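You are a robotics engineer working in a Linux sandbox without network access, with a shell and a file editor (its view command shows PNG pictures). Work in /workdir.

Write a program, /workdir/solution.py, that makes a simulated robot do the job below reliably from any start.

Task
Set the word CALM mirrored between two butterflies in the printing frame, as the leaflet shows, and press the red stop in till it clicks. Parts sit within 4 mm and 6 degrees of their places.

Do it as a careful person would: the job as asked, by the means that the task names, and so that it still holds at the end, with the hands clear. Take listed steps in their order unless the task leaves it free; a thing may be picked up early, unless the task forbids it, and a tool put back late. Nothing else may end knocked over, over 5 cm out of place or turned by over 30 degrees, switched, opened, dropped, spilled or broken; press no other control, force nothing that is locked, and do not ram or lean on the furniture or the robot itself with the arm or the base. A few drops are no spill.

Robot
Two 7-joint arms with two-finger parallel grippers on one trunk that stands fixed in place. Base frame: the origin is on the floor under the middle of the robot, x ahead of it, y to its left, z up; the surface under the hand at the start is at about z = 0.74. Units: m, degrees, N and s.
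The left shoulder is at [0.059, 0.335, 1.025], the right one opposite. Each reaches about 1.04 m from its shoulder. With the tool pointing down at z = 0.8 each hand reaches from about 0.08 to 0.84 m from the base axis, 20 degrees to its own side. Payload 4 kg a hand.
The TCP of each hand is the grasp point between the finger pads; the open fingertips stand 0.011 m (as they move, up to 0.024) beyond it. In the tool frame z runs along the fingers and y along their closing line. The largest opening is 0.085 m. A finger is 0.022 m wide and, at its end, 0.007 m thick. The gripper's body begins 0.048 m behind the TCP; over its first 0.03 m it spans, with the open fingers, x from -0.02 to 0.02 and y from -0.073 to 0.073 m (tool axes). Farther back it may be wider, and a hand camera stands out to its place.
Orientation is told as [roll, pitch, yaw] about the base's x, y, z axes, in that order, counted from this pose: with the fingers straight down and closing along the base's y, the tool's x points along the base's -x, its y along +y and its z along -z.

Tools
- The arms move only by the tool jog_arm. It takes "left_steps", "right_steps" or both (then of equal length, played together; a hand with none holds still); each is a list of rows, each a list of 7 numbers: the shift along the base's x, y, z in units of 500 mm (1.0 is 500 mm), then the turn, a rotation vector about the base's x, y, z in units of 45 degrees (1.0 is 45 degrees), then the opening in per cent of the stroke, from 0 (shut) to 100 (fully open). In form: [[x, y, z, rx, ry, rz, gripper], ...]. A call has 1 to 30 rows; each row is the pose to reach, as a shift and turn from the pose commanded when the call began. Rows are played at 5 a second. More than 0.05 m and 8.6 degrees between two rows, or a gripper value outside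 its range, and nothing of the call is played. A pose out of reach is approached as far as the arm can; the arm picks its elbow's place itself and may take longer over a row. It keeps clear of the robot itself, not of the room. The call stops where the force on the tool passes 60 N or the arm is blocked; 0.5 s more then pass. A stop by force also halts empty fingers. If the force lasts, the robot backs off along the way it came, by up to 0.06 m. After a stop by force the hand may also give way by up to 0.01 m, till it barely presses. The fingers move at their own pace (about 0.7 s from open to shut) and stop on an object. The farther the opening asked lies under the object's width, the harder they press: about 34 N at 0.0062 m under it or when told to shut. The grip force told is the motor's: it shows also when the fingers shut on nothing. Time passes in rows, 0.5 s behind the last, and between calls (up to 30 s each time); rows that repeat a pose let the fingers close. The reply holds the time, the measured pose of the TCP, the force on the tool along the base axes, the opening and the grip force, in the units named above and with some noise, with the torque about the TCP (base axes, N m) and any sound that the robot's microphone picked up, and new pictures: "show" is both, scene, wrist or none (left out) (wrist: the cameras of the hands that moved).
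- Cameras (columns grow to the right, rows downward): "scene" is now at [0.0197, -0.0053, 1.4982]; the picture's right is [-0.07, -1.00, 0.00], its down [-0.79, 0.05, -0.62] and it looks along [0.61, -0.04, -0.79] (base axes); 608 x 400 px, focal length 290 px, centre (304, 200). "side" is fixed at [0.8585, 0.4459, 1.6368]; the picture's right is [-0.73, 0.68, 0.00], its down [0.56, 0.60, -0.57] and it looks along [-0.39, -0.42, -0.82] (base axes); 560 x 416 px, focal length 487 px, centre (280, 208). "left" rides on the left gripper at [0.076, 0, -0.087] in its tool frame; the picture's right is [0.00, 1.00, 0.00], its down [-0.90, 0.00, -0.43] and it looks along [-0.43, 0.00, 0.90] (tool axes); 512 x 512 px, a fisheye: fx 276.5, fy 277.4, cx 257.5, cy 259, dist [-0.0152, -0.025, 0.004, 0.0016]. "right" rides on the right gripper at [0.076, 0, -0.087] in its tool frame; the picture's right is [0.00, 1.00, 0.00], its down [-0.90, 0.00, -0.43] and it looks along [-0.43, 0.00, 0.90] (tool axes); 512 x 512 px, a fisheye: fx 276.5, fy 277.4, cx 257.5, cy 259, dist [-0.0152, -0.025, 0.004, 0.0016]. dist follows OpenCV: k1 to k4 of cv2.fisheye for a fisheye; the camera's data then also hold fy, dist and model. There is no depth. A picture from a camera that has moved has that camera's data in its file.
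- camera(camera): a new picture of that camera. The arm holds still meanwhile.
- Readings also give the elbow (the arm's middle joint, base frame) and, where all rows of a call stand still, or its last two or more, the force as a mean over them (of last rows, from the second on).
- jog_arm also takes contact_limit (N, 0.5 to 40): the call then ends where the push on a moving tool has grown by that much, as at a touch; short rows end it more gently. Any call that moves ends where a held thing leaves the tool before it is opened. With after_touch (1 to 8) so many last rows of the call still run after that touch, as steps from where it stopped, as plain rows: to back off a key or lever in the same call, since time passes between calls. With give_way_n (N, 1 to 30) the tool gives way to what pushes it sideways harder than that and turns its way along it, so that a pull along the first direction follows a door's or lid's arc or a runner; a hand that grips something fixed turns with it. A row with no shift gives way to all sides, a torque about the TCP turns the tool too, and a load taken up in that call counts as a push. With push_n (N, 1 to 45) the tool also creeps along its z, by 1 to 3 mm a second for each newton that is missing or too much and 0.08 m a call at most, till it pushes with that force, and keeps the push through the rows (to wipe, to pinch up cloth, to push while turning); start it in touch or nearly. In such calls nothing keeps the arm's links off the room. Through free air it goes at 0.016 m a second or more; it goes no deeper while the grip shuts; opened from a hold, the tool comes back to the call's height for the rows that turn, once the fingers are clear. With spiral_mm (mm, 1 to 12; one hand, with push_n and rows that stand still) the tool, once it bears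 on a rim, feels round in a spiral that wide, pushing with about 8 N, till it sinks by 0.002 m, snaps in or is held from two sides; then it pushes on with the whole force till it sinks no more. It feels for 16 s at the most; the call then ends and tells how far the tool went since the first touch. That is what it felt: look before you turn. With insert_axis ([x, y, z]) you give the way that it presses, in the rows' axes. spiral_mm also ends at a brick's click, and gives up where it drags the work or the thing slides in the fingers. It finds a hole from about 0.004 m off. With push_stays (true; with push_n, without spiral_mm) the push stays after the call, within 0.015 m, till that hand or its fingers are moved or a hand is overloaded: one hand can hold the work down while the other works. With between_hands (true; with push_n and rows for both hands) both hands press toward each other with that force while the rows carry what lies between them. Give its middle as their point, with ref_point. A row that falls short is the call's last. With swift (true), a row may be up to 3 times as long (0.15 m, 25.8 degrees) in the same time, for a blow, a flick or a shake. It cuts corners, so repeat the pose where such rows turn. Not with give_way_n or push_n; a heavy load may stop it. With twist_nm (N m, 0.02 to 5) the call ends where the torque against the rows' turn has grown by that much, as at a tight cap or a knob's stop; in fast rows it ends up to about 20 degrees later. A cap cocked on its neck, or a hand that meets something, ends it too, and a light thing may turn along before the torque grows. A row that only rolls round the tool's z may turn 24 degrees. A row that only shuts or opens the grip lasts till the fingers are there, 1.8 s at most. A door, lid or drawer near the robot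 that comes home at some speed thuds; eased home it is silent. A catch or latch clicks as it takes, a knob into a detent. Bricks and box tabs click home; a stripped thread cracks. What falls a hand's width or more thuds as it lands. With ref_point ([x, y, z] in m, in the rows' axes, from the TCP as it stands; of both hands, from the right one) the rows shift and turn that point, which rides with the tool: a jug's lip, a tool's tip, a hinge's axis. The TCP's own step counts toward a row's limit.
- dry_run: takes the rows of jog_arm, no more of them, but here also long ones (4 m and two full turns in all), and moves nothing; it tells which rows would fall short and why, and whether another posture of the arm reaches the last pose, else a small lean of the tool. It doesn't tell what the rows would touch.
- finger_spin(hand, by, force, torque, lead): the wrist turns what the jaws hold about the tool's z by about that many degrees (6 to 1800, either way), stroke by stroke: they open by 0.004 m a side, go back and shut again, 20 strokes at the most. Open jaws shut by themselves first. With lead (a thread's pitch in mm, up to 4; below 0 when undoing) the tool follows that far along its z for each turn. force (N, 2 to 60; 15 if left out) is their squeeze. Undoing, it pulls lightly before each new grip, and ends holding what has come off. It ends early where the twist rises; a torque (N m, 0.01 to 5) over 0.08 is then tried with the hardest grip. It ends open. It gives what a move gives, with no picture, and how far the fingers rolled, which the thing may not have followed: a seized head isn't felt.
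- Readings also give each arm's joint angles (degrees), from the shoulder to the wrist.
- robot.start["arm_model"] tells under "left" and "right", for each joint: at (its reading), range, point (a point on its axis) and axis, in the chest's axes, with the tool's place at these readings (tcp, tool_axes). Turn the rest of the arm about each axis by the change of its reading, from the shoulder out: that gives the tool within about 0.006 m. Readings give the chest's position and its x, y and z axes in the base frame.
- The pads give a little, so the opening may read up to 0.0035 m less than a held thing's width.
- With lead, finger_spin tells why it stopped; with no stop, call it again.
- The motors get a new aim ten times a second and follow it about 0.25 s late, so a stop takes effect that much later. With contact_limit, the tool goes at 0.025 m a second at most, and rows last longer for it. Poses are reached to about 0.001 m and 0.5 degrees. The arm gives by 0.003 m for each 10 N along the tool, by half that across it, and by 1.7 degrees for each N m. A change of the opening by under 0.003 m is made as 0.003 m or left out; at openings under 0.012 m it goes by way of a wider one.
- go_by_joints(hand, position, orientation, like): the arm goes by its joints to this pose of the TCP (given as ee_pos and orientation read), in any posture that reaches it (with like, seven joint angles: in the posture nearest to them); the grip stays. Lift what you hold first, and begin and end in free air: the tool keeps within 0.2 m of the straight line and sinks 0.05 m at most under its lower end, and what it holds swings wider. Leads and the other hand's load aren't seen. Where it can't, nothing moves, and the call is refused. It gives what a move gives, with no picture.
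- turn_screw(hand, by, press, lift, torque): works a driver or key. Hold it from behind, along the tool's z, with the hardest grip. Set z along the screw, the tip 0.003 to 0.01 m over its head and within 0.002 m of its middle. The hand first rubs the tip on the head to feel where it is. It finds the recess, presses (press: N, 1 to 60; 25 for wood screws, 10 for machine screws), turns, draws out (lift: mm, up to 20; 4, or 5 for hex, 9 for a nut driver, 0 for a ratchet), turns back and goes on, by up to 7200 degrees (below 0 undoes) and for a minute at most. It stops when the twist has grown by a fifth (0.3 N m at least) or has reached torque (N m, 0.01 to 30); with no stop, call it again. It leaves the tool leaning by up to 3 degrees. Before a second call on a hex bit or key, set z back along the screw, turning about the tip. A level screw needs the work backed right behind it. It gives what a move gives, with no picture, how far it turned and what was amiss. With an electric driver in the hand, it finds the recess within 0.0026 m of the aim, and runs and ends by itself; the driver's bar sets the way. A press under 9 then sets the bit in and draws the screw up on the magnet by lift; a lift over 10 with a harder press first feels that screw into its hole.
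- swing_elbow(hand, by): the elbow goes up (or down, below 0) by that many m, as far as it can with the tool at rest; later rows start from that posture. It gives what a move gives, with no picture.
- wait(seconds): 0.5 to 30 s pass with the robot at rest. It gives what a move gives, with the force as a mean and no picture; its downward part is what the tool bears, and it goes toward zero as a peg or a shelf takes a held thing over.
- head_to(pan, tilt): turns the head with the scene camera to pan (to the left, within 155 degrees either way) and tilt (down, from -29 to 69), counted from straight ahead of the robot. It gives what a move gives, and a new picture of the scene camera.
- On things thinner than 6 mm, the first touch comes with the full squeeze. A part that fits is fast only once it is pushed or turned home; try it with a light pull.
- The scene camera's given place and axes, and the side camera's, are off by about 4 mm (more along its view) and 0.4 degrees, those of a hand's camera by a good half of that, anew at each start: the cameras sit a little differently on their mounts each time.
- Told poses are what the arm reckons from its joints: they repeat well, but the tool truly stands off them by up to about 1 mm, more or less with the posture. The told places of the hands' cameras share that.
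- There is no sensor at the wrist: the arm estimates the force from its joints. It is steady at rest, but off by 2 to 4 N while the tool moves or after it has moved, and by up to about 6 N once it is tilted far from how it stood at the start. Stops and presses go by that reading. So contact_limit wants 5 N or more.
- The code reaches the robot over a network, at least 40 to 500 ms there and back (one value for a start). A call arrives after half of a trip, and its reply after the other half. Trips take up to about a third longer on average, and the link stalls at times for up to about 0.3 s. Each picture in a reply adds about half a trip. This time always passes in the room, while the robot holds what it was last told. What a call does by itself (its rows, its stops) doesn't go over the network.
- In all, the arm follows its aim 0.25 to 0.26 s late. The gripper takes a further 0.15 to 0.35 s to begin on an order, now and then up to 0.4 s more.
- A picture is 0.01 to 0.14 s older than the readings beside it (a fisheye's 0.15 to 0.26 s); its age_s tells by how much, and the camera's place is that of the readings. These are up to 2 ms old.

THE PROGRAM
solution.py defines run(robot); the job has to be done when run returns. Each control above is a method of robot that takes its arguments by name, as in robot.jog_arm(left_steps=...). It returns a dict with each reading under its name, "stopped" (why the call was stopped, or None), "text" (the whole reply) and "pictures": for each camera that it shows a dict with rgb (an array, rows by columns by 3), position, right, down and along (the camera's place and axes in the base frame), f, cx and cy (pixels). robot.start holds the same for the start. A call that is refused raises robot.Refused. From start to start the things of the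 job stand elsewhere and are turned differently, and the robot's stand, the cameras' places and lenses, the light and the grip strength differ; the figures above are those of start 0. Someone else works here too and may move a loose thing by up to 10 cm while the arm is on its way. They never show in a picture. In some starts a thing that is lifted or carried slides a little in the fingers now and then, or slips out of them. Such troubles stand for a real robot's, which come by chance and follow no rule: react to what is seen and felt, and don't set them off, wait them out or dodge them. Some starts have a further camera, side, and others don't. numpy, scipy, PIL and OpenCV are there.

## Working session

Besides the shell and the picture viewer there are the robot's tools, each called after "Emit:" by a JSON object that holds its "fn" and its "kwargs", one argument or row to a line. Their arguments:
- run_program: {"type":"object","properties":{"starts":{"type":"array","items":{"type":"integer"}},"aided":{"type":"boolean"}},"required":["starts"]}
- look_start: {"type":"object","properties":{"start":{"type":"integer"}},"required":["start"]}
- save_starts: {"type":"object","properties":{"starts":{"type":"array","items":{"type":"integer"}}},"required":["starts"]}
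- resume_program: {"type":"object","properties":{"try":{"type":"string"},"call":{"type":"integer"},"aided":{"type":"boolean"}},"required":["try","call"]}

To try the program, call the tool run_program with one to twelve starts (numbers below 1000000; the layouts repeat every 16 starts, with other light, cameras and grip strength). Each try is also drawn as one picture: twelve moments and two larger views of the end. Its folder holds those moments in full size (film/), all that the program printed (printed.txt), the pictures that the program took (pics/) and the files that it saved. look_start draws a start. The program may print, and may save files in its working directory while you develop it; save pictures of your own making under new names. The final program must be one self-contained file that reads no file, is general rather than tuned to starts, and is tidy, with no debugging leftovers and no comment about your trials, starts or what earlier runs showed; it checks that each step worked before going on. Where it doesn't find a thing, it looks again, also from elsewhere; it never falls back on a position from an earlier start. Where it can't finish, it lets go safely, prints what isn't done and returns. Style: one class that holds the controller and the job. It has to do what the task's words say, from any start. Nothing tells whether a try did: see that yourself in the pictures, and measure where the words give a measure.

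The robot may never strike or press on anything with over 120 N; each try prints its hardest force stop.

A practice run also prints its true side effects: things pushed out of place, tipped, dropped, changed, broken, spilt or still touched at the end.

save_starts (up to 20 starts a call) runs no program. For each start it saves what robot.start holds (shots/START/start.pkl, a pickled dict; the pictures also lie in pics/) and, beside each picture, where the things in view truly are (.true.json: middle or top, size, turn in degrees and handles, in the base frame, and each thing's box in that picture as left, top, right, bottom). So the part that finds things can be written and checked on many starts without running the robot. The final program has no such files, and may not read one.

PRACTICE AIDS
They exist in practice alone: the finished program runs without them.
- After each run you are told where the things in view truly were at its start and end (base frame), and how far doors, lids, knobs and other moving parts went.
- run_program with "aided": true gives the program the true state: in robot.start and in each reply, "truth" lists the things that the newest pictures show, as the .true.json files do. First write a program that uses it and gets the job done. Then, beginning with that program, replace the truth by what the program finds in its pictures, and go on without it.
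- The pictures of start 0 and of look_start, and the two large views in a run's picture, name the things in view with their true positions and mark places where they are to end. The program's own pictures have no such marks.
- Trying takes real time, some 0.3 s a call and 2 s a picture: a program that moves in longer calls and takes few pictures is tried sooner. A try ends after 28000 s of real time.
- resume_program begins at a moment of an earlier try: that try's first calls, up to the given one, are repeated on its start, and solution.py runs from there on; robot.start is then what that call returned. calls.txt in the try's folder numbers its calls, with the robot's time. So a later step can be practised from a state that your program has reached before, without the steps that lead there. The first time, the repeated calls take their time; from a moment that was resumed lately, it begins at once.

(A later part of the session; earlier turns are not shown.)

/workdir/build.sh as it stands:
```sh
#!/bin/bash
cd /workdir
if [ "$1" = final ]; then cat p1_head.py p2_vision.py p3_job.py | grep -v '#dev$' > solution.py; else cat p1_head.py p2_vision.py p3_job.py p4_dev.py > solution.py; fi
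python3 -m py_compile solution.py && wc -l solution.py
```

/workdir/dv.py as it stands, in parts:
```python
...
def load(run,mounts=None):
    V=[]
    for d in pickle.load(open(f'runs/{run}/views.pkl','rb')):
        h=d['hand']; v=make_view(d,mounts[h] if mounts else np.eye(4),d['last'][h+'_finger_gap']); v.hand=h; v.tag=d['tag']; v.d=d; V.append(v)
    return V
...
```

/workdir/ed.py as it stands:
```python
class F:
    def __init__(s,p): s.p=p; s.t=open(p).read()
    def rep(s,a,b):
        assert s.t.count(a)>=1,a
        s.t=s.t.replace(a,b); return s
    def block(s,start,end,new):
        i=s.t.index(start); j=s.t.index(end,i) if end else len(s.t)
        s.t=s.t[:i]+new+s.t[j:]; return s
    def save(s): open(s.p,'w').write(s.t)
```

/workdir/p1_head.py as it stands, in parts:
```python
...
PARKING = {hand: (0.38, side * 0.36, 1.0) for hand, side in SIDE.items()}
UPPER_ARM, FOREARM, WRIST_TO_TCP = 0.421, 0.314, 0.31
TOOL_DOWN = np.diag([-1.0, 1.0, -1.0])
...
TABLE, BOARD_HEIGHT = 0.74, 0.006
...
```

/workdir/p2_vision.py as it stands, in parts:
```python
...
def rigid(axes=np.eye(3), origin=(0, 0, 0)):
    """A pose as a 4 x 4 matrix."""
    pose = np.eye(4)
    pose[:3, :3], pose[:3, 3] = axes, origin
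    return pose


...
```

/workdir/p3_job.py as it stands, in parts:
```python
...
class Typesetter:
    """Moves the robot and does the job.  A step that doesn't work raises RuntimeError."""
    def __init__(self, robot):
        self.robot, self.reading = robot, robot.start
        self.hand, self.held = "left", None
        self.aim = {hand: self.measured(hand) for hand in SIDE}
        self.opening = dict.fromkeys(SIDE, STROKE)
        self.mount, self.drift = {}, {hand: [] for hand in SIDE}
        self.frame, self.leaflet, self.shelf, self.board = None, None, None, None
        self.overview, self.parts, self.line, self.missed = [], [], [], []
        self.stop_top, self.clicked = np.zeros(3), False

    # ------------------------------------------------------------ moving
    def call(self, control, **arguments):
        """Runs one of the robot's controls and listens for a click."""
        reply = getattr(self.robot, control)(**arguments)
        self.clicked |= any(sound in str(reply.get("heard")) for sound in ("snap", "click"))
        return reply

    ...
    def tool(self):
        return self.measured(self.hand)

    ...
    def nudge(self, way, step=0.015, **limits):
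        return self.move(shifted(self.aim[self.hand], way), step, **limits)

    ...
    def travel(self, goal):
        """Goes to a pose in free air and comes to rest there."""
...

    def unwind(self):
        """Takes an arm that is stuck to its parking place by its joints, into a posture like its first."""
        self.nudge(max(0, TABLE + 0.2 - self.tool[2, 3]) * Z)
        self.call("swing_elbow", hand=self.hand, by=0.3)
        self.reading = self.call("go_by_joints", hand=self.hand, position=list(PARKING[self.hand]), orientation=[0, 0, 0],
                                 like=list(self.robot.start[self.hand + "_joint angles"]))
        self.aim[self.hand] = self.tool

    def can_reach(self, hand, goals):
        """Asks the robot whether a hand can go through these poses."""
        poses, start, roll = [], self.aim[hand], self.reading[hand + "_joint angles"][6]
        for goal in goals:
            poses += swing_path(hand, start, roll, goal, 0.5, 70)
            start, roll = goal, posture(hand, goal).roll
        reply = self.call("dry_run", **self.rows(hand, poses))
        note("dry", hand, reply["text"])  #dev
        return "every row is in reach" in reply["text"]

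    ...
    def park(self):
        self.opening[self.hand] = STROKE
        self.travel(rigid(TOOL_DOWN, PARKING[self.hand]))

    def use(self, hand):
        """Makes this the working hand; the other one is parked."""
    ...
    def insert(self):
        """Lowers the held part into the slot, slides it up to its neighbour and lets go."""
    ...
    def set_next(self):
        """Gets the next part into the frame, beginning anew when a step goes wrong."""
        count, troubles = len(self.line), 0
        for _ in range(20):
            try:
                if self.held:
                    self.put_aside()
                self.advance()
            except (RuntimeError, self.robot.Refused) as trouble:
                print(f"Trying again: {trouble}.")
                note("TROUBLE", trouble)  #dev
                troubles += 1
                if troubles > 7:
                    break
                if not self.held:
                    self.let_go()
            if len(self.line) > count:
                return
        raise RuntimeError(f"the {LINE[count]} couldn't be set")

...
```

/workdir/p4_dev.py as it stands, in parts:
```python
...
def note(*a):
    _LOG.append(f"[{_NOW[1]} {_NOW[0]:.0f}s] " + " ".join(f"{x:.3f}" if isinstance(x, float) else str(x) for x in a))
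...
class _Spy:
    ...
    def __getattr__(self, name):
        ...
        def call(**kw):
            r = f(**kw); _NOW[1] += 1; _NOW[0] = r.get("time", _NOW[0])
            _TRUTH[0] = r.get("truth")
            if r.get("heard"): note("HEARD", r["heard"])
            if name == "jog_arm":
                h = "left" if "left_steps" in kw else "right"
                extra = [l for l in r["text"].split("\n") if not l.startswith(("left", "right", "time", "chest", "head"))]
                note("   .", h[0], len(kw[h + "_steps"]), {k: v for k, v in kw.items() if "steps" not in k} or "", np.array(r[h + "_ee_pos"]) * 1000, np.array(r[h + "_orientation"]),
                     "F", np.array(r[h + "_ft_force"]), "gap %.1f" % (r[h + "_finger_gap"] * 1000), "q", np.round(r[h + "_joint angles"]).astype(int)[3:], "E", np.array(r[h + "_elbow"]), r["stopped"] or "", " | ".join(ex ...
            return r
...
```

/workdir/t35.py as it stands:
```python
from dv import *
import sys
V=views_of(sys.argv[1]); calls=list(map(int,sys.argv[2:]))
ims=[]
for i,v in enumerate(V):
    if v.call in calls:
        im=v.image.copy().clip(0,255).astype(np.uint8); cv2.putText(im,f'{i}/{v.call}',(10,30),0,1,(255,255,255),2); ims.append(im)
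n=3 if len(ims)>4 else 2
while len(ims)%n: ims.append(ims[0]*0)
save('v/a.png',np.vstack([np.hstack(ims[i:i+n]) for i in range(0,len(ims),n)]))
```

```bash
cd /workdir && grep -h "press .*True" runs/02[0-5]*/log.txt | awk '{print $4}' | sort | uniq -c; ls runs/025_start102; sed -n 270,280p runs/025_start102/calls.txt | cut -c1-300; grep "   \. r" runs/025_start102/log.txt | awk '{print $1}' | wc -l; grep "   \. r" runs/025_start102/log.txt | grep -v contact_limit | sed -n '1,200p' | cut -c1-150 | awk 'NR%2==0' | tail -60; python3 - <<'E'
import pickle
S=pickle.load(open('/workdir/shots/6/start.pkl','rb'))
for h in ('left','right'):
    m=S['arm_model'][h]
    for k,v in m.items(): print(h,k,v)
E
```

```text
     38 16
      3 22
calls.txt
film
film.png
log.txt
pics
printed.txt
solution.py
views.pkl
270 506.3 s jog_arm
271 508.1 s jog_arm
272 510.5 s jog_arm
273 510.9 s camera
274 515.9 s jog_arm
275 518.1 s jog_arm
276 518.5 s camera
277 522.7 s jog_arm
278 523.0 s camera
279 526.4 s dry_run
280 526.7 s dry_run
128
[5 13s]    . r 10  [ 560.2 -272.2  930.1] [ -0.2  -0.2 -13.2] F [ 0.8 -0.3  0.6] gap 85.1 q [ 87  50  80 122] E [ 0.34 -0.49  1.29]  
[9 19s]    . r 8  [ 679.8 -550.4  930.3] [  0.    0.2 -39.3] F [-0.2 -0.7  1. ] gap 85.1 q [ 41  55  94 142] E [ 0.37 -0.55  1.21]  
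[13 39s]    . r 15  [ 379.9 -360.9  999.9] [ 0.  -0.1 -0.3] F [-0.2 -1.7 -0.2] gap 85.1 q [112  37  80 139] E [ 0.15 -0.57  1.36]  
[64 138s]    . r 5  [ 379.8 -360.6 1000. ] [ 0.  -0.1 -0.3] F [-0.4  0.  -0.6] gap 85.1 q [112  37  80 139] E [ 0.15 -0.57  1.36]  
[74 148s]    . r 5  [ 379.8 -360.6 1000. ] [ 0.  -0.1 -0.3] F [-0.3  0.1 -0.2] gap 85.1 q [112  37  80 139] E [ 0.15 -0.57  1.36]  
[101 195s]    . r 5  [ 379.8 -360.6 1000. ] [ 0.  -0.1 -0.3] F [-0.6  0.1 -0.7] gap 85.1 q [112  37  80 139] E [ 0.15 -0.57  1.36]  
[133 254s]    . r 17  [490.6  -6.1 834.3] [  0.    9.9 -90.1] F [-0.2 -1.9  0.3] gap 48.4 q [92 54 59 16] E [ 0.42 -0.34  1.25]  
[139 263s]    . r 2  [439.6   5.5 775.8] [  0.    9.8 -90.1] F [ 0.7  0.1 -0.1] gap 29.9 q [102  74  63  -3] E [ 0.46 -0.35  1.17]  
[141 269s]    . r 12  [ 635.3 -219.6  854.4] [  0.1   9.9 -47.1] F [ 0.1 -1.2  0.2] gap 29.9 q [64 68 95 89] E [ 0.44 -0.47  1.12]  
[145 273s]    . r 2  [ 639.  -223.1  812.7] [  0.1   9.9 -46.6] F [ 0.1 -0.6  0.3] gap 29.9 q [66 71 92 90] E [ 0.45 -0.48  1.1 ]  
[150 282s]    . r 2  [ 641.8 -225.3  788.7] [  0.1   9.9 -46.6] F [-1.3  1.6  0. ] gap 29.9 q [66 72 90 90] E [ 0.45 -0.48  1.09]  
[153 287s]    . r 5  [ 644.4 -227.9  819.1] [  0.2   9.9 -46.5] F [-2.2 -0.1 -1.2] gap 42.0 q [64 70 93 91] E [ 0.45 -0.48  1.1 ]  
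[156 292s]    . r 9  [ 556.1 -351.   835.5] [ -0.1  -0.2 -22.8] F [ 0.1  0.2 -0.3] gap 85.1 q [ 95  76  91 105] E [ 0.36 -0.6   1.13]  
[161 304s]    . r 19  [ 570.2 -281.1  824.3] [-15.7  -3.7 -12.5] F [-2.3 -1.1 -0.3] gap 48.4 q [ 89  80  97 103] E [ 0.43 -0.48  1.15]  
[167 313s]    . r 2  [ 559.3 -343.8  780.1] [-16.1  -4.6 -13. ] F [-1.2 -0.1 -0.1] gap 29.9 q [ 96  86  94 103] E [ 0.41 -0.53  1.13]  
[169 320s]    . r 20  [ 572.9 -224.8  850.9] [   5.3   -2.3 -153.2] F [-0.8 -0.7 -0.2] gap 29.9 q [ 87  64  82 -31] E [ 0.41 -0.46  1.22]  
[172 326s]    . r 6  [ 619.5 -203.   818.6] [ -0.2  -0.2 133.3] F [-0.3  0.7 -0.5] gap 29.9 q [ 78  55  71 -94] E [ 0.42 -0.43  1.22]  
[178 336s]    . r 6  [ 620.1 -202.5  789.5] [ -0.2  -0.4 133.3] F [-2.5  1.   0.3] gap 29.9 q [ 78  57  69 -95] E [ 0.43 -0.43  1.21]  
[181 340s]    . r 2  [ 620.6 -202.5  787.6] [ -0.1  -0.2 133.3] F [-0.9 -0.3  0.5] gap 41.6 q [ 78  57  69 -95] E [ 0.43 -0.43  1.21]  
[183 344s]    . r 5  [ 620.8 -202.5  842.5] [ -0.1  -0.3 133.3] F [-0.6 -0.2  0.7] gap 85.1 q [ 76  54  74 -93] E [ 0.41 -0.43  1.23]  
[186 353s]    . r 13  [ 380.5 -360.8  999.9] [ 0.2  0.  -0.2] F [0.3 0.  0.4] gap 85.1 q [112  51 102 116] E [ 0.25 -0.64  1.24]  
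[219 416s]    . r 16  [ 575.2 -452.6  836.8] [   0.1    0.2 -123.3] F [-1.3 -0.4  0.6] gap 85.1 q [88 70 84 23] E [ 0.32 -0.63  1.17]  
[224 423s]    . r 6  [ 576.8 -452.7  826.6] [  0.2   0.1 172.4] F [0.8 0.4 0. ] gap 48.4 q [ 88  64  76 -38] E [ 0.32 -0.61  1.21]  
[229 432s]    . r 6  [ 577.1 -452.2  824.6] [  0.3   0.1 172.9] F [-0.5  0.  -0.9] gap 29.9 q [ 88  64  76 -38] E [ 0.32 -0.61  1.21]  
[231 438s]    . r 2  [ 636.8 -220.2  855.5] [  0.1   0.1 -46.8] F [-0.3  0.6 -0.9] gap 29.9 q [72 74 93 82] E [ 0.44 -0.46  1.14]  
[235 442s]    . r 2  [ 584.  -165.1  814.9] [  0.    0.1 -46.7] F [ 0.9 -1.2 -0.6] gap 29.9 q [84 76 87 69] E [ 0.45 -0.45  1.13]  
[240 452s]    . r 1  [ 587.  -167.4  790.4] [  0.    0.2 -46.7] F [-1.1  0.8 -1.1] gap 29.9 q [84 77 86 69] E [ 0.45 -0.45  1.12]  
[243 457s]    . r 5  [ 587.5 -168.1  823.3] [  0.    0.2 -46.2] F [-0.1 -0.6 -0.5] gap 42.0 q [83 75 89 70] E [ 0.45 -0.45  1.13]  
[246 464s]    . r 14  [ 684.2 -552.2  836.3] [  0.   -0.1 -39.1] F [-0.9  0.1 -0.2] gap 85.1 q [ 50  80  95 133] E [ 0.37 -0.6   1.11]  
[251 475s]    . r 16  [ 651.6 -588.7  842.5] [ -0.2  -0.2 139.3] F [ 1.8 -0.7  0.2] gap 48.4 q [ 55  69  89 -46] E [ 0.34 -0.62  1.15]  
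[257 484s]    . r 2  [ 684.5 -550.6  782.8] [ -0.2  -0.3 139.3] F [-0.9  0.3  0.9] gap 29.9 q [ 52  71  85 -48] E [ 0.37 -0.6   1.11]  
[259 490s]    . r 15  [ 580.3 -161.2  855.6] [  0.    0.  133.6] F [ 0.  -0.2 -0.7] gap 29.9 q [  82   63   81 -106] E [ 0.42 -0.43  1.21]  
[263 494s]    . r 1  [ 565.9 -145.3  817.6] [  0.    0.  133.6] F [-0.6  0.7  0.1] gap 29.9 q [  86   66   77 -111] E [ 0.44 -0.42  1.19]  
[268 503s]    . r 2  [ 568.3 -148.3  792.6] [  0.   -0.1 133.6] F [-0.8  0.5 -0.6] gap 29.9 q [  87   68   75 -111] E [ 0.44 -0.43  1.18]  
[271 508s]    . r 5  [ 568.4 -148.2  826.8] [  0.   -0.1 133.6] F [-0.6 -1.3 -0.2] gap 42.0 q [  86   65   78 -110] E [ 0.43 -0.42  1.2 ]  
[274 516s]    . r 20  [ 600.5 -491.4  834.8] [  0.2   0.3 -74.7] F [-0.4 -1.6 -1.4] gap 85.1 q [79 80 96 76] E [ 0.33 -0.65  1.11]  
[277 523s]    . r 16  [ 607.5 -562.8  833.2] [   0.1    0.3 -132.9] F [ 0.1 -0.5  0.4] gap 85.1 q [72 79 93 30] E [ 0.31 -0.66  1.12]  
[288 532s]    . r 5  [ 607.2 -562.4  868.7] [   0.1    0.3 -132.9] F [0.2 0.1 0.2] gap 85.1 q [70 78 97 31] E [ 0.31 -0.65  1.13]  
[291 540s]    . r 16  [ 609.2 -562.3  833.7] [  -0.1    0.  -132.7] F [ 0.2 -0.9 -0.8] gap 85.1 q [71 80 95 30] E [ 0.31 -0.66  1.11]  
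[302 550s]    . r 5  [ 608.6 -562.3  869.3] [  -0.1    0.  -132.7] F [ 0.8 -0.5 -0.8] gap 85.1 q [69 78 97 31] E [ 0.31 -0.65  1.13]  
[305 559s]    . r 16  [ 608.8 -562.7  833.9] [  -0.2    0.  -132.8] F [-1.3  0.4  0.3] gap 85.1 q [71 80 95 30] E [ 0.31 -0.66  1.11]  
[316 568s]    . r 5  [ 609.  -562.3  869.6] [  -0.2    0.  -132.8] F [ 0.  -1.4 -0.8] gap 85.1 q [68 78 98 31] E [ 0.31 -0.65  1.13]  
[319 577s]    . r 16  [ 608.8 -562.5  833.7] [  -0.3    0.  -132.7] F [ 0.  -0.7  1.2] gap 85.1 q [70 81 96 30] E [ 0.31 -0.66  1.11]  
[330 588s]    . r 5  [ 608.7 -562.2  869.1] [  -0.2    0.1 -132.6] F [-0.2 -0.3  0.5] gap 85.1 q [68 78 98 31] E [ 0.31 -0.65  1.13]  
[333 596s]    . r 16  [ 608.9 -561.9  834.2] [  -0.1   -0.2 -132.7] F [ 0.6 -0.3 -0.3] gap 85.1 q [71 81 96 30] E [ 0.31 -0.66  1.11]  
[344 605s]    . r 5  [ 609.  -561.8  869.4] [  -0.1   -0.2 -132.6] F [ 1.2 -0.6 -0.2] gap 85.1 q [68 79 98 31] E [ 0.31 -0.65  1.13]  
[347 614s]    . r 16  [ 608.4 -561.9  834. ] [  -0.1   -0.1 -132.8] F [-1.3 -0.3 -0.4] gap 85.1 q [71 82 97 30] E [ 0.31 -0.66  1.1 ]  
[358 623s]    . r 5  [ 609.1 -562.4  869.1] [  -0.1   -0.1 -132.7] F [-0.4 -0.1 -1.3] gap 85.1 q [68 80 99 31] E [ 0.31 -0.65  1.12]  
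[361 631s]    . r 16  [ 609.2 -562.1  834.2] [  -0.2   -0.1 -132.8] F [1.1 0.5 0.5] gap 85.1 q [70 82 97 30] E [ 0.31 -0.66  1.1 ]  
[372 641s]    . r 5  [ 608.6 -561.9  869.9] [  -0.2   -0.1 -132.7] F [ 0.1 -0.3 -0.2] gap 85.1 q [ 68  80 100  31] E [ 0.31 -0.65  1.12]  
[375 649s]    . r 16  [ 608.6 -562.5  834.2] [   0.1   -0.2 -132.9] F [ 0.7 -0.7  0. ] gap 85.1 q [71 83 97 29] E [ 0.31 -0.66  1.1 ]  
[386 661s]    . r 1  [ 379.9 -360.   999.8] [-0.1 -0.2  0.1] F [ 1.  -0.4 -0.4] gap 85.1 q [112  51 101 116] E [ 0.25 -0.64  1.24]  
left at [-1.39, 21.61, -43.19, 80.41, 14.65, 83.6, 138.69]
left range [[-175.0, 175.0], [-126.0, 126.0], [-175.0, 175.0], [2.0, 145.0], [-175.0, 175.0], [-117.0, 117.0], [-175.0, 175.0]]
left point [[0.06, 0.33, -0.1284], [0.0599, 0.3354, 0.0], [0.1372, 0.3436, 0.1956], [0.2107, 0.3408, 0.3928], [0.3622, 0.1991, 0.3715], [0.4411, 0.1294, 0.3598], [0.4411, 0.129, 0.1924]]
left axis [[0.0, 0.0, -1.0], [-0.0243, 0.9997, 0.0], [0.3682, 0.0089, 0.9297], [0.6184, 0.7444, -0.2521], [0.7459, -0.6569, -0.1099], [0.6608, 0.7505, -0.0008], [0.0006, -0.0016, -1.0]]
left slides [False, False, False, False, False, False, False]
left tcp [0.4412, 0.1288, 0.0503]
left tool_axes [[-1.0, 0.0009, -0.0006], [0.0009, 1.0, -0.0016], [0.0006, -0.0016, -1.0]]
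right at [38.0, 26.75, 67.26, 90.54, -24.99, 79.46, -148.24]
right range [[-175.0, 175.0], [-126.0, 126.0], [-175.0, 175.0], [2.0, 145.0], [-175.0, 175.0], [-117.0, 117.0], [-175.0, 175.0]]
right point [[0.06, -0.33, -0.1284], [0.0633, -0.3342, 0.0], [0.1419, -0.281, 0.1879], [0.2191, -0.2175, 0.3731], [0.3961, -0.32, 0.3324], [0.4848, -0.3746, 0.3131], [0.485, -0.3745, 0.1456]]
right axis [[0.0, 0.0, 1.0], [-0.6157, 0.788, 0.0], [-0.3547, -0.2771, -0.8929], [0.4109, 0.8117, -0.4152], [-0.8365, 0.5168, 0.1824], [0.5256, 0.8507, 0.0002], [-0.0006, 0.0001, 1.0]]
right slides [False, False, False, False, False, False, False]
right tcp [0.485, -0.3745, 0.0036]
right tool_axes [[-1.0, -0.0008, -0.0006], [-0.0008, 1.0, -0.0001], [0.0006, -0.0001, -1.0]]
```

```bash
cd /workdir && python3 - <<'E'
import pickle,glob,numpy as np
for s in range(16):
    S=pickle.load(open(f'/workdir/shots/{s}/start.pkl','rb'))
    print(s,np.round(S['left_joint angles']).astype(int),np.round(S['right_joint angles']).astype(int),np.round(S['left_ee_pos'],2),np.round(S['right_ee_pos'],2),np.round(S['right_elbow'],2))
E
grep -h "dry" runs/02[45]*/log.txt | sed 's/\[[0-9 ]*s\]//; s/short by.*degrees//; s/row [0-9]*/row/g' | sort | uniq -c; grep -c "would fall short" runs/02[45]*/log.txt | grep -v ":0"; sed -n '/^\[124 /,/^\[141 /p' runs/025_start102/log.txt | grep "   \. " | cut -c1-170
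```

```text
0 [ -8  30 -42  81  20  77 145] [-24  32 -58  90  28  73 142] [0.51 0.19 1.01] [ 0.49 -0.24  0.99] [ 0.25 -0.43  1.39]
1 [-10  32 -50  77  24  82 142] [ -6  18 -43  86  13  81 143] [0.51 0.18 1.03] [ 0.43 -0.16  1.07] [ 0.19 -0.35  1.42]
2 [  0  33 -40  72  21  82 142] [-42  36 -83  88  36  87 138] [0.52 0.14 1.03] [ 0.46 -0.28  1.05] [ 0.23 -0.5   1.37]
3 [-24  22 -50  81  17  84 154] [-16  32 -54  83  26  78 141] [0.48 0.26 1.08] [ 0.51 -0.2   1.01] [ 0.27 -0.4   1.38]
4 [ -8  21 -29  84  10  78 159] [ -6  31 -42  80  21  76 143] [0.49 0.24 1.04] [ 0.52 -0.17  1.  ] [ 0.27 -0.36  1.39]
5 [ -9  34 -49  80  26  77 139] [-28  31 -66  82  28  84 142] [0.52 0.17 1.  ] [ 0.49 -0.24  1.05] [ 0.24 -0.44  1.39]
6 [ -1  22 -43  80  15  84 139] [  38   27   67   90  -25   80 -148] [0.44 0.13 1.08] [ 0.49 -0.37  1.03] [ 0.22 -0.22  1.4 ]
7 [ -6  11 -30  90   6  80 154] [-13  17 -47  88  13  81 145] [0.41 0.2  1.08] [ 0.42 -0.18  1.07] [ 0.17 -0.36  1.43]
8 [-30  41 -75  91  40  79 131] [  9  22 -31  81  12  80 140] [0.49 0.24 0.98] [ 0.45 -0.1   1.05] [ 0.22 -0.31  1.42]
9 [-11  28 -41  86  19  73 148] [-21  33 -62  82  29  83 140] [0.5  0.21 1.  ] [ 0.5  -0.21  1.03] [ 0.27 -0.42  1.38]
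10 [-13  25 -37  90  16  70 153] [-30  33 -69  86  31  82 140] [0.49 0.23 0.99] [ 0.48 -0.25  1.03] [ 0.25 -0.45  1.38]
11 [-32  24 -58  86  20  81 152] [-17  16 -50  88  12  81 146] [0.47 0.28 1.06] [ 0.42 -0.19  1.07] [ 0.17 -0.37  1.43]
12 [ -1  33 -40  76  21  78 142] [  16   35   51   81  -27   77 -143] [0.52 0.15 1.01] [ 0.55 -0.45  0.98] [ 0.3  -0.27  1.37]
13 [-22  24 -50  80  18  84 152] [  0  32 -40  72  20  82 142] [0.48 0.25 1.07] [ 0.53 -0.14  1.03] [ 0.28 -0.34  1.38]
14 [ -2  12 -30  88   6  81 152] [ -8  33 -45  82  24  74 141] [0.42 0.19 1.08] [ 0.52 -0.17  0.99] [ 0.28 -0.37  1.38]
15 [-32  28 -82  87  27  89 131] [-10  33 -48  84  25  74 141] [0.41 0.2  1.09] [ 0.51 -0.18  0.98] [ 0.28 -0.38  1.38]
     77  dry left every rowis in reach
      5  dry left left hand would fall short: row (row: joint 7 at its end (1 is at the shoulder); ; another posture of the arm reaches the last pose)
      4  dry left left hand would fall short: row, 4, 5, 6 (row: joint 6, 7 at its end (1 is at the shoulder); ; another posture of the arm reaches the last pose)
    200  dry right every rowis in reach
     64  dry right right hand would fall short: row (row: joint 1 at its end (1 is at the shoulder); ; another posture of the arm reaches the last pose)
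      2  dry right right hand would fall short: row (row: joint 6, 7 at its end (1 is at the shoulder); ; another posture of the arm reaches the last pose)
      1  dry right right hand would fall short: row (row: joint 7 at its end (1 is at the shoulder); ; another posture of the arm reaches the last pose)
      3  dry right right hand would fall short: row, 3 (row: joint 1 at its end (1 is at the shoulder); ; another posture of the arm reaches the last pose)
      6  dry right right hand would fall short: row, 3, 4 (row: joint 1 at its end (1 is at the shoulder); ; another posture of the arm reaches the last pose)
      2  dry right right hand would fall short: row, 4 (row: joint 7 at its end (1 is at the shoulder); ; another posture of the arm reaches the last pose)
      3  dry right right hand would fall short: row, 4, 5 (row: joint 1 at its end (1 is at the shoulder); ; another posture of the arm reaches the last pose)
      4  dry right right hand would fall short: row, 4, 5, 6 (row: joint 6, 7 at its end (1 is at the shoulder); ; another posture of the arm reaches the last pose)
      2  dry right right hand would fall short: row, 5 (row: joint 6, 7 at its end (1 is at the shoulder); ; another posture of the arm reaches the last pose)
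      5  dry right right hand would fall short: row, 5 (row: joint 7 at its end (1 is at the shoulder); ; another posture of the arm reaches the last pose)
      2  dry right right hand would fall short: row, 5, 6 (row: joint 7 at its end (1 is at the shoulder); ; another posture of the arm reaches the last pose)
      2  dry right right hand would fall short: row, 5, 6, 7 (row: joint 1 at its end (1 is at the shoulder); ; another posture of the arm reaches the last pose)
      3  dry right right hand would fall short: row, 5, 6, 7, 8 (row: joint 1 at its end (1 is at the shoulder); ; another posture of the arm reaches the last pose)
      1  dry right right hand would fall short: row, 5, 6, 7, 8 (row: joint 7 at its end (1 is at the shoulder); ; another posture of the arm reaches the last pose)
      2  dry right right hand would fall short: row, 7 (row: joint 7 at its end (1 is at the shoulder); ; another posture of the arm reaches the last pose)
runs/024_start25/log.txt:2
runs/024_start37/log.txt:2
runs/024_start39/log.txt:2
runs/024_start46/log.txt:2
runs/025_start101/log.txt:2
runs/025_start102/log.txt:86
runs/025_start103/log.txt:1
runs/025_start104/log.txt:5
runs/025_start105/log.txt:2
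runs/025_start107/log.txt:1
runs/025_start108/log.txt:4
runs/025_start110/log.txt:2
[124 236s]    . l 5  [440.2   9.5 804.5] [-0.2  0.1  0. ] F [ 1.5 -2.2 -0.4] gap 42.9 q [ 93  48  57 102] E [0.39 0.27 1.28]  
[125 239s]    . l 7  [440.2  10.2 830.6] [  0.1   0.  -20.1] F [ 0.1 -1.9 -1.4] gap 85.1 q [ 92  49  63 121] E [0.39 0.29 1.28]  
[127 243s]    . l 16  [440.    9.8 830.3] [ 0.1  0.1 70. ] F [ 0.5 -2.3  0.1] gap 85.1 q [92 31 53 44] E [0.34 0.24 1.33]  
[129 248s]    . l 14  [379.6 360.6 999.6] [ 0.1 -0.1 -0.1] F [ 1.8 -1.3  0. ] gap 85.1 q [109  35  77 143] E [0.14 0.55 1.38]  
[133 254s]    . r 17  [490.6  -6.1 834.3] [  0.    9.9 -90.1] F [-0.2 -1.9  0.3] gap 48.4 q [92 54 59 16] E [ 0.42 -0.34  1.25]  
[135 257s]    . r 6  [440.2  -3.1 819.8] [  0.    9.8 -90.1] F [-0.5 -0.3 -0.4] gap 48.4 q [102  60  56   6] E [ 0.42 -0.34  1.25]  
[137 260s]    . r 7 {'contact_limit': 7} [440.    3.3 788.6] [ -0.1   9.9 -90.1] F [0.9 0.2 1.2] gap 48.4 q [102  70  60  -1] E [ 0.44 -0.35  1.19]  
[138 262s]    . r 5 {'contact_limit': 7} [439.5   5.6 775.5] [ -0.1   9.8 -90.1] F [0.6 0.1 0.2] gap 48.4 q [102  74  63  -3] E [ 0.46 -0.35  1.17]  
[139 263s]    . r 2  [439.6   5.5 775.8] [  0.    9.8 -90.1] F [ 0.7  0.1 -0.1] gap 29.9 q [102  74  63  -3] E [ 0.46 -0.35  1.17]  
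[140 265s]    . r 6  [439.7   5.3 816.2] [  0.    9.8 -90.1] F [-0.2 -0.2 -0.8] gap 29.9 q [101  69  66  -1] E [ 0.45 -0.35  1.19]  
[141 269s]    . r 12  [ 635.3 -219.6  854.4] [  0.1   9.9 -47.1] F [ 0.1 -1.2  0.2] gap 29.9 q [64 68 95 89] E [ 0.44 -0.47  1.12]  
```

```bash
cd /workdir && cat p1_head.py p2_vision.py p3_job.py p4_dev.py > solution.py && cat >> solution.py <<'E'

def run(robot):
    job = Typesetter(robot)
    like = [-45, 30, -70, 105, 30, 78, 143]
    def show(tag, r): print(tag, r["time"], np.round(r["right_joint angles"]), np.round(r["right_ee_pos"], 3), r["right_elbow"], r["stopped"])
    show("start", robot.start)
    job.park(); print("left", job.reading["left_joint angles"])
    job.hand = "right"
    mode = robot.start["right_joint angles"][0] > 30
    if mode or True:
        job.park(); show("parked", job.reading)
    try:
        r = robot.go_by_joints(hand="right", position=list(PARKING["right"]), orientation=[0, 0, 0], like=like); show("joints", r); print(r["text"][-300:])
    except robot.Refused as e:
        print("refused", e)
E
```

```text
(no output)
```

Emit:
{"fn": "run_program", "kwargs": {
  "starts": [6,12,0],
  "aided": true
}}

```text
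start 6: the program ran to its end; ended at 19 s after 5 calls; force stops 0; side effects: none; picture: runs/026_start6/film.png
truly, at the start (base frame, m): printing frame middle [0.608, -0.191, 0.75], turned 133.0 degrees; butterfly ornament middle [0.705, 0.022, 0.758], turned 139.0 degrees; letter m block middle [0.591, 0.151, 0.758], turned -110.0 degrees; letter l block middle [0.557, -0.351, 0.756], turned -12.0 degrees; letter a block middle [0.533, 0.231, 0.758], turned 179.0 degrees; letter c block middle [0.575, -0.453, 0.758], turned -7.0 degrees; butterfly ornament middle [0.683, -0.552, 0.758], turned 139.0 degrees; end stop middle [0.608, -0.563, 0.754], turned -164.0 degrees; sorts board middle [0.642, -0.47, 0.743], turned -90.0 degrees; letter p block middle [0.697, -0.495, 0.758], turned -86.0 degrees; type board middle [0.628, 0.118, 0.743], turned -92.0 degrees; letter e block middle [0.679, 0.136, 0.758], turned -97.0 degrees
truly, at the end (base frame, m): printing frame middle [0.608, -0.191, 0.75], turned 133.0 degrees; butterfly ornament middle [0.705, 0.022, 0.758], turned 139.0 degrees; letter m block middle [0.591, 0.151, 0.758], turned -110.0 degrees; letter l block middle [0.557, -0.351, 0.756], turned -12.0 degrees; letter a block middle [0.533, 0.231, 0.758], turned 179.0 degrees; letter c block middle [0.575, -0.453, 0.758], turned -7.0 degrees; butterfly ornament middle [0.683, -0.552, 0.758], turned 139.0 degrees; end stop middle [0.608, -0.563, 0.754], turned -164.0 degrees; sorts board middle [0.642, -0.47, 0.743], turned -90.0 degrees; letter p block middle [0.697, -0.495, 0.758], turned -86.0 degrees; type board middle [0.628, 0.118, 0.743], turned -92.0 degrees; letter e block middle [0.679, 0.136, 0.758], turned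 -97.0 degrees
start 0.0 [  38.   27.   67.   90.  -25.   80. -148.] [ 0.48 -0.37  1.03] [0.2191, -0.217, 1.3981] None
left [-53.4, 10.3, -54.7, 108.9, 9.2, 65.4, 175.3]
parked 16.3 [-54.  10. -56. 109.   9.  65. 175.] [ 0.38 -0.36  1.  ] [0.0951, -0.3931, 1.439] None
joints 18.7 [-68.  32. -92. 109.  33.  75. 146.] [ 0.38 -0.36  1.  ] [0.1288, -0.5339, 1.3873] None
 -0.02, -0.08]
right_finger_gap: 0.0853
right_grip_force: 0.0
right_joint angles: [-68.1, 31.6, -92.2, 108.8, 32.9, 75.1, 146.1]
right_elbow: [0.1288, -0.5339, 1.3873]
chest position: [0.0, -0.0002, 1.0248]
chest axes: [[1.0, 0.0, 0.0], [0.0, 1.0, 0.0], [0.0, 0.0, 1.0]]
head pan, tilt: [-13.9, 50.9]

start 12: the program ran to its end; ended at 18 s after 5 calls; force stops 0; side effects: none; picture: runs/026_start12/film.png
truly, at the start (base frame, m): printing frame middle [0.615, -0.192, 0.75], turned -143.0 degrees; butterfly ornament middle [0.678, 0.221, 0.758], turned 92.0 degrees; letter m block middle [0.63, 0.097, 0.758], turned -176.0 degrees; letter l block middle [0.676, -0.367, 0.758], turned 141.0 degrees; letter a block middle [0.614, 0.041, 0.758], turned -5.0 degrees; letter c block middle [0.527, -0.499, 0.752], turned 173.0 degrees; butterfly ornament middle [0.544, -0.392, 0.755], turned -161.0 degrees; end stop middle [0.625, -0.566, 0.752], turned -107.0 degrees; sorts board middle [0.664, -0.446, 0.743], turned -92.0 degrees; letter p block middle [0.718, -0.472, 0.758], turned -88.0 degrees; type board middle [0.63, 0.134, 0.743], turned -90.0 degrees; letter e block middle [0.681, 0.154, 0.758], turned -95.0 degrees
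truly, at the end (base frame, m): printing frame middle [0.615, -0.192, 0.75], turned -143.0 degrees; butterfly ornament middle [0.678, 0.221, 0.758], turned 92.0 degrees; letter m block middle [0.63, 0.097, 0.758], turned -176.0 degrees; letter l block middle [0.676, -0.367, 0.758], turned 141.0 degrees; letter a block middle [0.614, 0.041, 0.758], turned -5.0 degrees; letter c block middle [0.527, -0.499, 0.752], turned 173.0 degrees; butterfly ornament middle [0.544, -0.392, 0.755], turned -161.0 degrees; end stop middle [0.625, -0.566, 0.752], turned -107.0 degrees; sorts board middle [0.664, -0.446, 0.743], turned -92.0 degrees; type board middle [0.63, 0.134, 0.743], turned -90.0 degrees; letter p block middle [0.718, -0.472, 0.758], turned -88.0 degrees; letter e block middle [0.681, 0.154, 0.758], turned -95.0 degrees
start 0.0 [  16.   35.   51.   81.  -27.   77. -143.] [ 0.55 -0.45  0.98] [0.2969, -0.2719, 1.3679] None
left [-52.0, 10.0, -53.2, 109.0, 8.8, 65.2, 175.5]
parked 15.4 [-54.  10. -55. 109.  10.  65. 175.] [ 0.38 -0.36  1.  ] [0.0959, -0.392, 1.4389] None
joints 17.8 [-68.  32. -92. 108.  33.  75. 147.] [ 0.38 -0.36  1.  ] [0.1299, -0.5332, 1.3871] None
, 0.08, -0.02]
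right_finger_gap: 0.0851
right_grip_force: 0.1
right_joint angles: [-67.8, 31.6, -91.6, 108.5, 32.6, 75.1, 146.8]
right_elbow: [0.1299, -0.5332, 1.3871]
chest position: [-0.0, 0.0002, 1.0248]
chest axes: [[1.0, 0.0, 0.0], [0.0, 1.0, 0.0], [0.0, 0.0, 1.0]]
head pan, tilt: [-19.1, 53.7]

start 0: the program ran to its end; ended at 8 s after 3 calls; force stops 0; side effects: none; picture: runs/026_start0/film.png
truly, at the start (base frame, m): printing frame middle [0.607, -0.094, 0.75], turned 155.0 degrees; butterfly ornament middle [0.694, 0.245, 0.757], turned -172.0 degrees; letter m block middle [0.507, 0.182, 0.758], turned 4.0 degrees; letter l block middle [0.556, -0.239, 0.758], turned -32.0 degrees; letter a block middle [0.551, 0.386, 0.757], turned 3.0 degrees; letter c block middle [0.485, -0.283, 0.758], turned -1.0 degrees; butterfly ornament middle [0.602, -0.432, 0.758], turned -114.0 degrees; end stop middle [0.531, -0.431, 0.754], turned 57.0 degrees; sorts board middle [0.589, -0.339, 0.743], turned -93.0 degrees; type board middle [0.581, 0.267, 0.743], turned -96.0 degrees; letter e block middle [0.633, 0.281, 0.758], turned -101.0 degrees; letter p block middle [0.642, -0.368, 0.758], turned -89.0 degrees; wood type leaflet middle [0.876, -0.065, 0.873], turned -87.0 degrees
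truly, at the end (base frame, m): printing frame middle [0.607, -0.094, 0.75], turned 155.0 degrees; butterfly ornament middle [0.694, 0.245, 0.757], turned -172.0 degrees; letter m block middle [0.507, 0.182, 0.758], turned 4.0 degrees; letter l block middle [0.556, -0.239, 0.758], turned -32.0 degrees; letter a block middle [0.551, 0.386, 0.757], turned 3.0 degrees; letter c block middle [0.485, -0.283, 0.758], turned -1.0 degrees; butterfly ornament middle [0.602, -0.432, 0.758], turned -114.0 degrees; end stop middle [0.531, -0.431, 0.754], turned 57.0 degrees; sorts board middle [0.589, -0.339, 0.743], turned -93.0 degrees; type board middle [0.581, 0.267, 0.743], turned -96.0 degrees; letter p block middle [0.642, -0.368, 0.758], turned -89.0 degrees; letter e block middle [0.633, 0.281, 0.758], turned -101.0 degrees
start 0.0 [-24.  32. -58.  90.  28.  73. 142.] [ 0.49 -0.24  0.99] [0.254, -0.426, 1.3861] None
left [-52.1, 10.0, -53.3, 108.9, 8.8, 65.3, 175.5]
parked 5.7 [-64.  15. -70. 109.  16.  66. 168.] [ 0.38 -0.36  1.  ] [0.0981, -0.4281, 1.432] None
joints 7.8 [-68.  31. -92. 109.  33.  75. 146.] [ 0.38 -0.36  1.  ] [0.129, -0.5328, 1.3869] None
7, 0.1, 0.06]
right_finger_gap: 0.0853
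right_grip_force: 0.0
right_joint angles: [-68.0, 31.4, -91.8, 108.7, 32.7, 75.1, 146.4]
right_elbow: [0.129, -0.5328, 1.3869]
chest position: [0.0001, -0.0001, 1.0248]
chest axes: [[1.0, 0.0, 0.0], [0.0, 1.0, 0.0], [0.0, 0.0, 1.0]]
head pan, tilt: [-4.0, 52.0]
```

```bash
cd /workdir && cat > /tmp/e.py <<'E'
import sys; sys.path.insert(0,'/workdir')
from ed import F
f=F('/workdir/p1_head.py')
if 'PARKED_JOINTS' not in f.t:
    f.rep('''UPPER_ARM, FOREARM''','''# A parked arm has its elbow up and out, and all joints far from their ends.
PARKED_JOINTS = [-60, 30, -85, 105, 30, 75, 145]
UPPER_ARM, FOREARM''')
    f.save()
f=F('/workdir/p3_job.py')
f.block('''    def unwind(self):''','''    def can_reach(''','''    def unwind(self):
        """Takes the arm to its parking place by its joints, which also frees one that is stuck."""
        self.nudge(max(0, TABLE + 0.2 - self.tool[2, 3]) * Z)
        self.call("swing_elbow", hand=self.hand, by=0.3)
        self.park_joints()

    def park_joints(self):
        self.reading = self.call("go_by_joints", hand=self.hand, position=list(PARKING[self.hand]), orientation=[0, 0, 0],
                                 like=PARKED_JOINTS)
        self.aim[self.hand] = self.tool

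''')
f.rep('''        """Takes the arm to its parking place by its joints, which also frees one that is stuck."""''','''        """Frees an arm that is stuck: lifts the hand and the elbow, and parks it by its joints."""''')
f.rep('''        self.travel(rigid(TOOL_DOWN, PARKING[self.hand]))
''','''        self.travel(rigid(TOOL_DOWN, PARKING[self.hand]))
        self.park_joints()
''')
f.rep('''        self.missed = []
        raise RuntimeError(f"no hand can take the {part.kind}")''','''        self.missed = []
        self.park()
        raise RuntimeError(f"no hand can take the {part.kind}")''')
f.rep('''        for _ in range(20):
            try:
                if self.held:''','''        for _ in range(30):
            try:
                if self.held:''')
f.rep('if troubles > 7:','if troubles > 10:')
f.save()
f=F('/workdir/p4_dev.py')
f.rep('.astype(int)[3:]','.astype(int)')
f.rep('''            if name == "jog_arm":''','''            if name == "go_by_joints": note("   joints", kw["hand"], np.round(r[kw["hand"] + "_joint angles"]), r["stopped"])
            if name == "jog_arm":''')
f.save()
E
python3 /tmp/e.py && cat p1_head.py p2_vision.py p3_job.py p4_dev.py > solution.py && cat >> solution.py <<'E'

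def run(robot):
    job = Typesetter(robot)
    def show(tag, r): print(tag, r["time"], np.round(r["right_joint angles"]), np.round(r["right_ee_pos"], 3), r["right_elbow"], r["stopped"])
    show("start", robot.start)
    job.hand = "right"
    job.travel(rigid(TOOL_DOWN, PARKING["right"])); show("travelled", job.reading)
    job.park_joints(); show("joints", job.reading)
E
```

```text
(no output)
```

Emit:
{"fn": "resume_program", "kwargs": {
  "try": "025_start102",
  "call": 277
}}

```text
start 102: the program ran to its end; ended at 538 s after 3 calls; force stops 0; side effects: none; picture: runs/027_start102/film.png
truly, at the start (base frame, m): printing frame middle [0.608, -0.191, 0.75], turned 133.0 degrees; butterfly ornament middle [0.705, 0.022, 0.758], turned 139.0 degrees; letter m block middle [0.591, 0.151, 0.758], turned -110.0 degrees; letter l block middle [0.557, -0.351, 0.756], turned -12.0 degrees; letter a block middle [0.533, 0.231, 0.758], turned 179.0 degrees; letter c block middle [0.575, -0.453, 0.758], turned -7.0 degrees; butterfly ornament middle [0.683, -0.552, 0.758], turned 139.0 degrees; end stop middle [0.608, -0.563, 0.754], turned -164.0 degrees; type board middle [0.628, 0.118, 0.743], turned -92.0 degrees; letter e block middle [0.679, 0.136, 0.758], turned -97.0 degrees; sorts board middle [0.642, -0.47, 0.743], turned -90.0 degrees; letter p block middle [0.697, -0.495, 0.758], turned -86.0 degrees
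truly, at the end (base frame, m): printing frame middle [0.608, -0.191, 0.75], turned 133.0 degrees; butterfly ornament middle [0.661, -0.247, 0.762], turned 133.0 degrees; letter m block middle [0.639, -0.223, 0.762], turned 133.0 degrees; letter l block middle [0.622, -0.205, 0.762], turned 133.0 degrees; letter a block middle [0.605, -0.188, 0.762], turned 133.0 degrees; letter c block middle [0.588, -0.169, 0.762], turned 133.0 degrees; butterfly ornament middle [0.568, -0.148, 0.762], turned 134.0 degrees; end stop middle [0.608, -0.563, 0.754], turned -165.0 degrees; sorts board middle [0.642, -0.47, 0.743], turned -90.0 degrees; letter p block middle [0.697, -0.495, 0.758], turned -86.0 degrees; type board middle [0.628, 0.118, 0.743], turned -92.0 degrees; letter e block middle [0.679, 0.136, 0.758], turned -97.0 degrees
start 522.7 [125. -78.  90.  72.  79.  93.  30.] [ 0.61 -0.56  0.83] [0.3071, -0.6581, 1.1162] None
travelled 528.6 [120. -59.  61. 112.  51. 101. 116.] [ 0.38 -0.36  1.  ] [0.2449, -0.637, 1.245] None
joints 537.9 [-68.  32. -92. 109.  33.  75. 146.] [ 0.38 -0.36  1.  ] [0.1289, -0.534, 1.3871] None
```

```bash
cd /workdir && ./build.sh && sed -n '/^\[265 /,/^\[295 /p' runs/025_start111/log.txt | cut -c1-200 | grep -v "dry\|found"; python3 t35.py 025_start111 268 283 285 286 289 291
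```

```text
1500 solution.py
[265 486s]    . l 2  [790.4 -21.5 784.9] [ -0.1 -30.2 -11.9] F [0.9 0.2 1. ] gap 42.0 q [ 52  43  38 138] E [0.42 0.2  1.19]  
[266 488s]    . l 5  [780.7 -19.6 817.7] [ -0.1 -30.3 -11.9] F [ 1.   0.3 -1.4] gap 42.0 q [ 55  43  40 138] E [0.41 0.2  1.22]  
[267 489s]    . l 5  [780.6 -19.2 837.4] [ -0.1 -30.3 -12. ] F [-0.4  0.1 -0.6] gap 85.2 q [ 54  42  42 140] E [0.41 0.21 1.22]  
[268 489s] snap 64
[268 489s] frame [707.58  -4.79 760.11] -11.968 0.918
[268 489s] sits 6 stop 0.72* [790.11 -21.93 761.85] yaw -12.0 tilt 0 [0.3  0.34 0.24] [-0.04 -0.11 -0.01]
[269 494s]    . l 19  [ 380.1  360.4 1000.6] [-0.1  0.   0.3] F [0.6 0.1 0.4] gap 85.2 q [109   9  65 175] E [0.1  0.39 1.44]  
[270 500s]    . r 20  [ 585.8 -188.1  918.8] [   2.8    9.7 -140.8] F [ 0.  -0.1 -0.3] gap 0.0 q [88 19 52  9] E [ 0.3  -0.35  1.37]  
[271 505s]    . r 20  [792.2 -16.7 825. ] [-16.9 -11.3  79.6] F [-1.2 -0.1  0.2] gap 0.0 q [  38  -10   56 -121] E [ 0.41 -0.17  1.19]  
[272 506s]    . r 2  [792.  -16.9 825. ] [-16.9 -11.2  79.7] F [ 0.8  0.  -0.5] gap 0.0 q [  39  -10   56 -121] E [ 0.41 -0.17  1.19]  
[273 508s]    . r 5 {'contact_limit': 7} [792.5 -16.  807.7] [-16.9 -11.3  79.7] F [-0.2 -0.2 -0.5] gap 0.0 q [  39  -10   54 -121] E [ 0.41 -0.16  1.19]  
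[274 511s]    . r 14 {'contact_limit': 5} [793.2 -17.3 799.7] [-16.9 -11.2  79.7] F [-1.2 -1.8 -0.4] gap 0.0 q [  40  -10   53 -121] E [ 0.41 -0.17  1.18] stopped in row 14 (right hand): the force on 
[275 513s]    . r 6 {'push_n': 10, 'insert_axis': [-0.26421173342559934, -0.11296445130810508, -0.9578262852203332]} [792.4 -17.1 799.5] [-17.6 -11.5  79.8] F [-1.4 -1.5 10.4] gap 0.0 q [  42  -10   5
[275 513s] press 10 [-0.15 -0.3  -0.44] False
[276 515s]    . r 6 {'push_n': 16, 'insert_axis': [-0.26421173342559934, -0.11296445130810508, -0.9578262852203332]} [792.2 -17.2 799.3] [-18.1 -11.7  79.9] F [-1.6 -1.4 16.9] gap 0.0 q [  43  -10   5
[276 515s] press 16 [-0.35 -0.4  -0.64] False
[277 517s]    . r 6 {'push_n': 22, 'insert_axis': [-0.26421173342559934, -0.11296445130810508, -0.9578262852203332]} [792.1 -17.2 799.2] [-18.4 -11.9  80. ] F [-3.5 -2.  23.4] gap 0.0 q [  44  -10   4
[277 517s] press 22 [-0.45 -0.4  -0.74] False
[278 519s]    . r 6 {'push_n': 30, 'insert_axis': [-0.26421173342559934, -0.11296445130810508, -0.9578262852203332]} [793.1 -17.8 800. ] [-19.3 -12.2  80.2] F [-0.8 -0.1  1.3] gap 0.0 q [  45  -10   4
[278 519s] press 30 [ 0.55 -1.    0.06] False
[279 522s]    . r 9  [809.9 -10.4 859.9] [-19.1 -12.2  80.1] F [-1.   0.8 -0.9] gap 0.0 q [  32  -10   59 -122] E [ 0.41 -0.17  1.19]  stops so far: 1
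[279 522s] TROUBLE the stop doesn't click this way up
[280 523s]    . r 2  [809.6 -10.1 860.7] [-19.1 -12.2  80.1] F [-1.4 -1.2  0. ] gap 12.0 q [  32  -10   59 -122] E [ 0.41 -0.17  1.19]  stops so far: 1
[281 525s]    . r 5  [802.6 -12.7 894.2] [-19.1 -12.2  80.1] F [ 0.4 -1.5 -2.1] gap 12.0 q [  33  -10   62 -122] E [ 0.4  -0.17  1.21]  stops so far: 1
[281 525s] ===== stop 525.000
[282 530s]    . r 20  [782.5 -23.4 864.3] [  10.    18.7 -129.7] F [ 0.1 -1.1 -1.1] gap 85.2 q [42 15 56 19] E [ 0.41 -0.21  1.22]  stops so far: 1
[283 535s]    . r 20  [765.5 -32.1 837.6] [  7.2 -18.8   1.6] F [ 1.  -0.8 -1.1] gap 85.2 q [ 49  41  56 141] E [ 0.43 -0.27  1.21]  stops so far: 1
[284 535s] snap 65
[285 539s]    . r 16  [765.2 -32.2 837.2] [ 19.1   6.5 -86. ] F [-1.  -1.3 -1.2] gap 85.2 q [50 24 52 59] E [ 0.42 -0.24  1.23]  stops so far: 1
[286 539s] snap 66
[286 539s] inspected stop 0.63* [788.43 -20.55 767.12] yaw 165.4 tilt 107 (array([-0.01,  0.  , -0.02]), array([0.04, 0.04, 0.01]), np.float64(79.3803482055664))
[287 539s] plan right False 11.818 0.042 grip [0. 1. 0.] [ 0.71  0.   -0.71] [-19.46   0.     8.14] [ 0.4  -0.    0.75] [-1.  0.  0.]
[288 553s]    . r 20  [747.8 -63.4 841.4] [ -1.   28.1 167.6] F [ 0.4 -0.5  0.1] gap 42.4 q [ 65   9  39 -47] E [ 0.35 -0.14  1.26]  stops so far: 1
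[289 553s] snap 67
[290 555s]    . r 6  [764.8 -16.2 828.6] [ -1.   28.  167.7] F [ 0.5 -1.9 -0.4] gap 42.4 q [ 53   8  46 -49] E [ 0.36 -0.12  1.23]  stops so far: 1
[291 555s] snap 68
[291 555s] last look stop 0.62* [788.09 -19.28 766.6 ] yaw 155.6 tilt 60 [-0.34  1.27 -0.52]
[292 558s]    . r 8 {'contact_limit': 7} [786.3 -23.5 799.4] [ -8.2  14.5 166.7] F [ 0.3 -1.1 -0.9] gap 42.4 q [ 34   0  60 -36] E [ 0.42 -0.17  1.17]  stops so far: 1
[293 559s]    . r 5 {'contact_limit': 7} [790.6 -22.4 788.3] [ -8.1  14.5 166.7] F [-1.3 -0.1  0.7] gap 42.4 q [ 32   0  60 -36] E [ 0.43 -0.17  1.16]  stops so far: 1
[294 561s]    . r 2  [790.8 -23.8 788.6] [ -7.8  14.6 166.7] F [-0.9 -2.5  1.5] gap 30.8 q [ 32   0  61 -36] E [ 0.43 -0.17  1.16]  stops so far: 1
[294 561s] gripped [-1.1   0.    1.17] 30.800
[295 563s]    . r 6  [790.5 -22.6 828. ] [ -7.9  14.5 166.7] F [-1.  -0.3 -1.6] gap 30.8 q [ 29   0  65 -36] E [ 0.42 -0.17  1.17]  stops so far: 1
```

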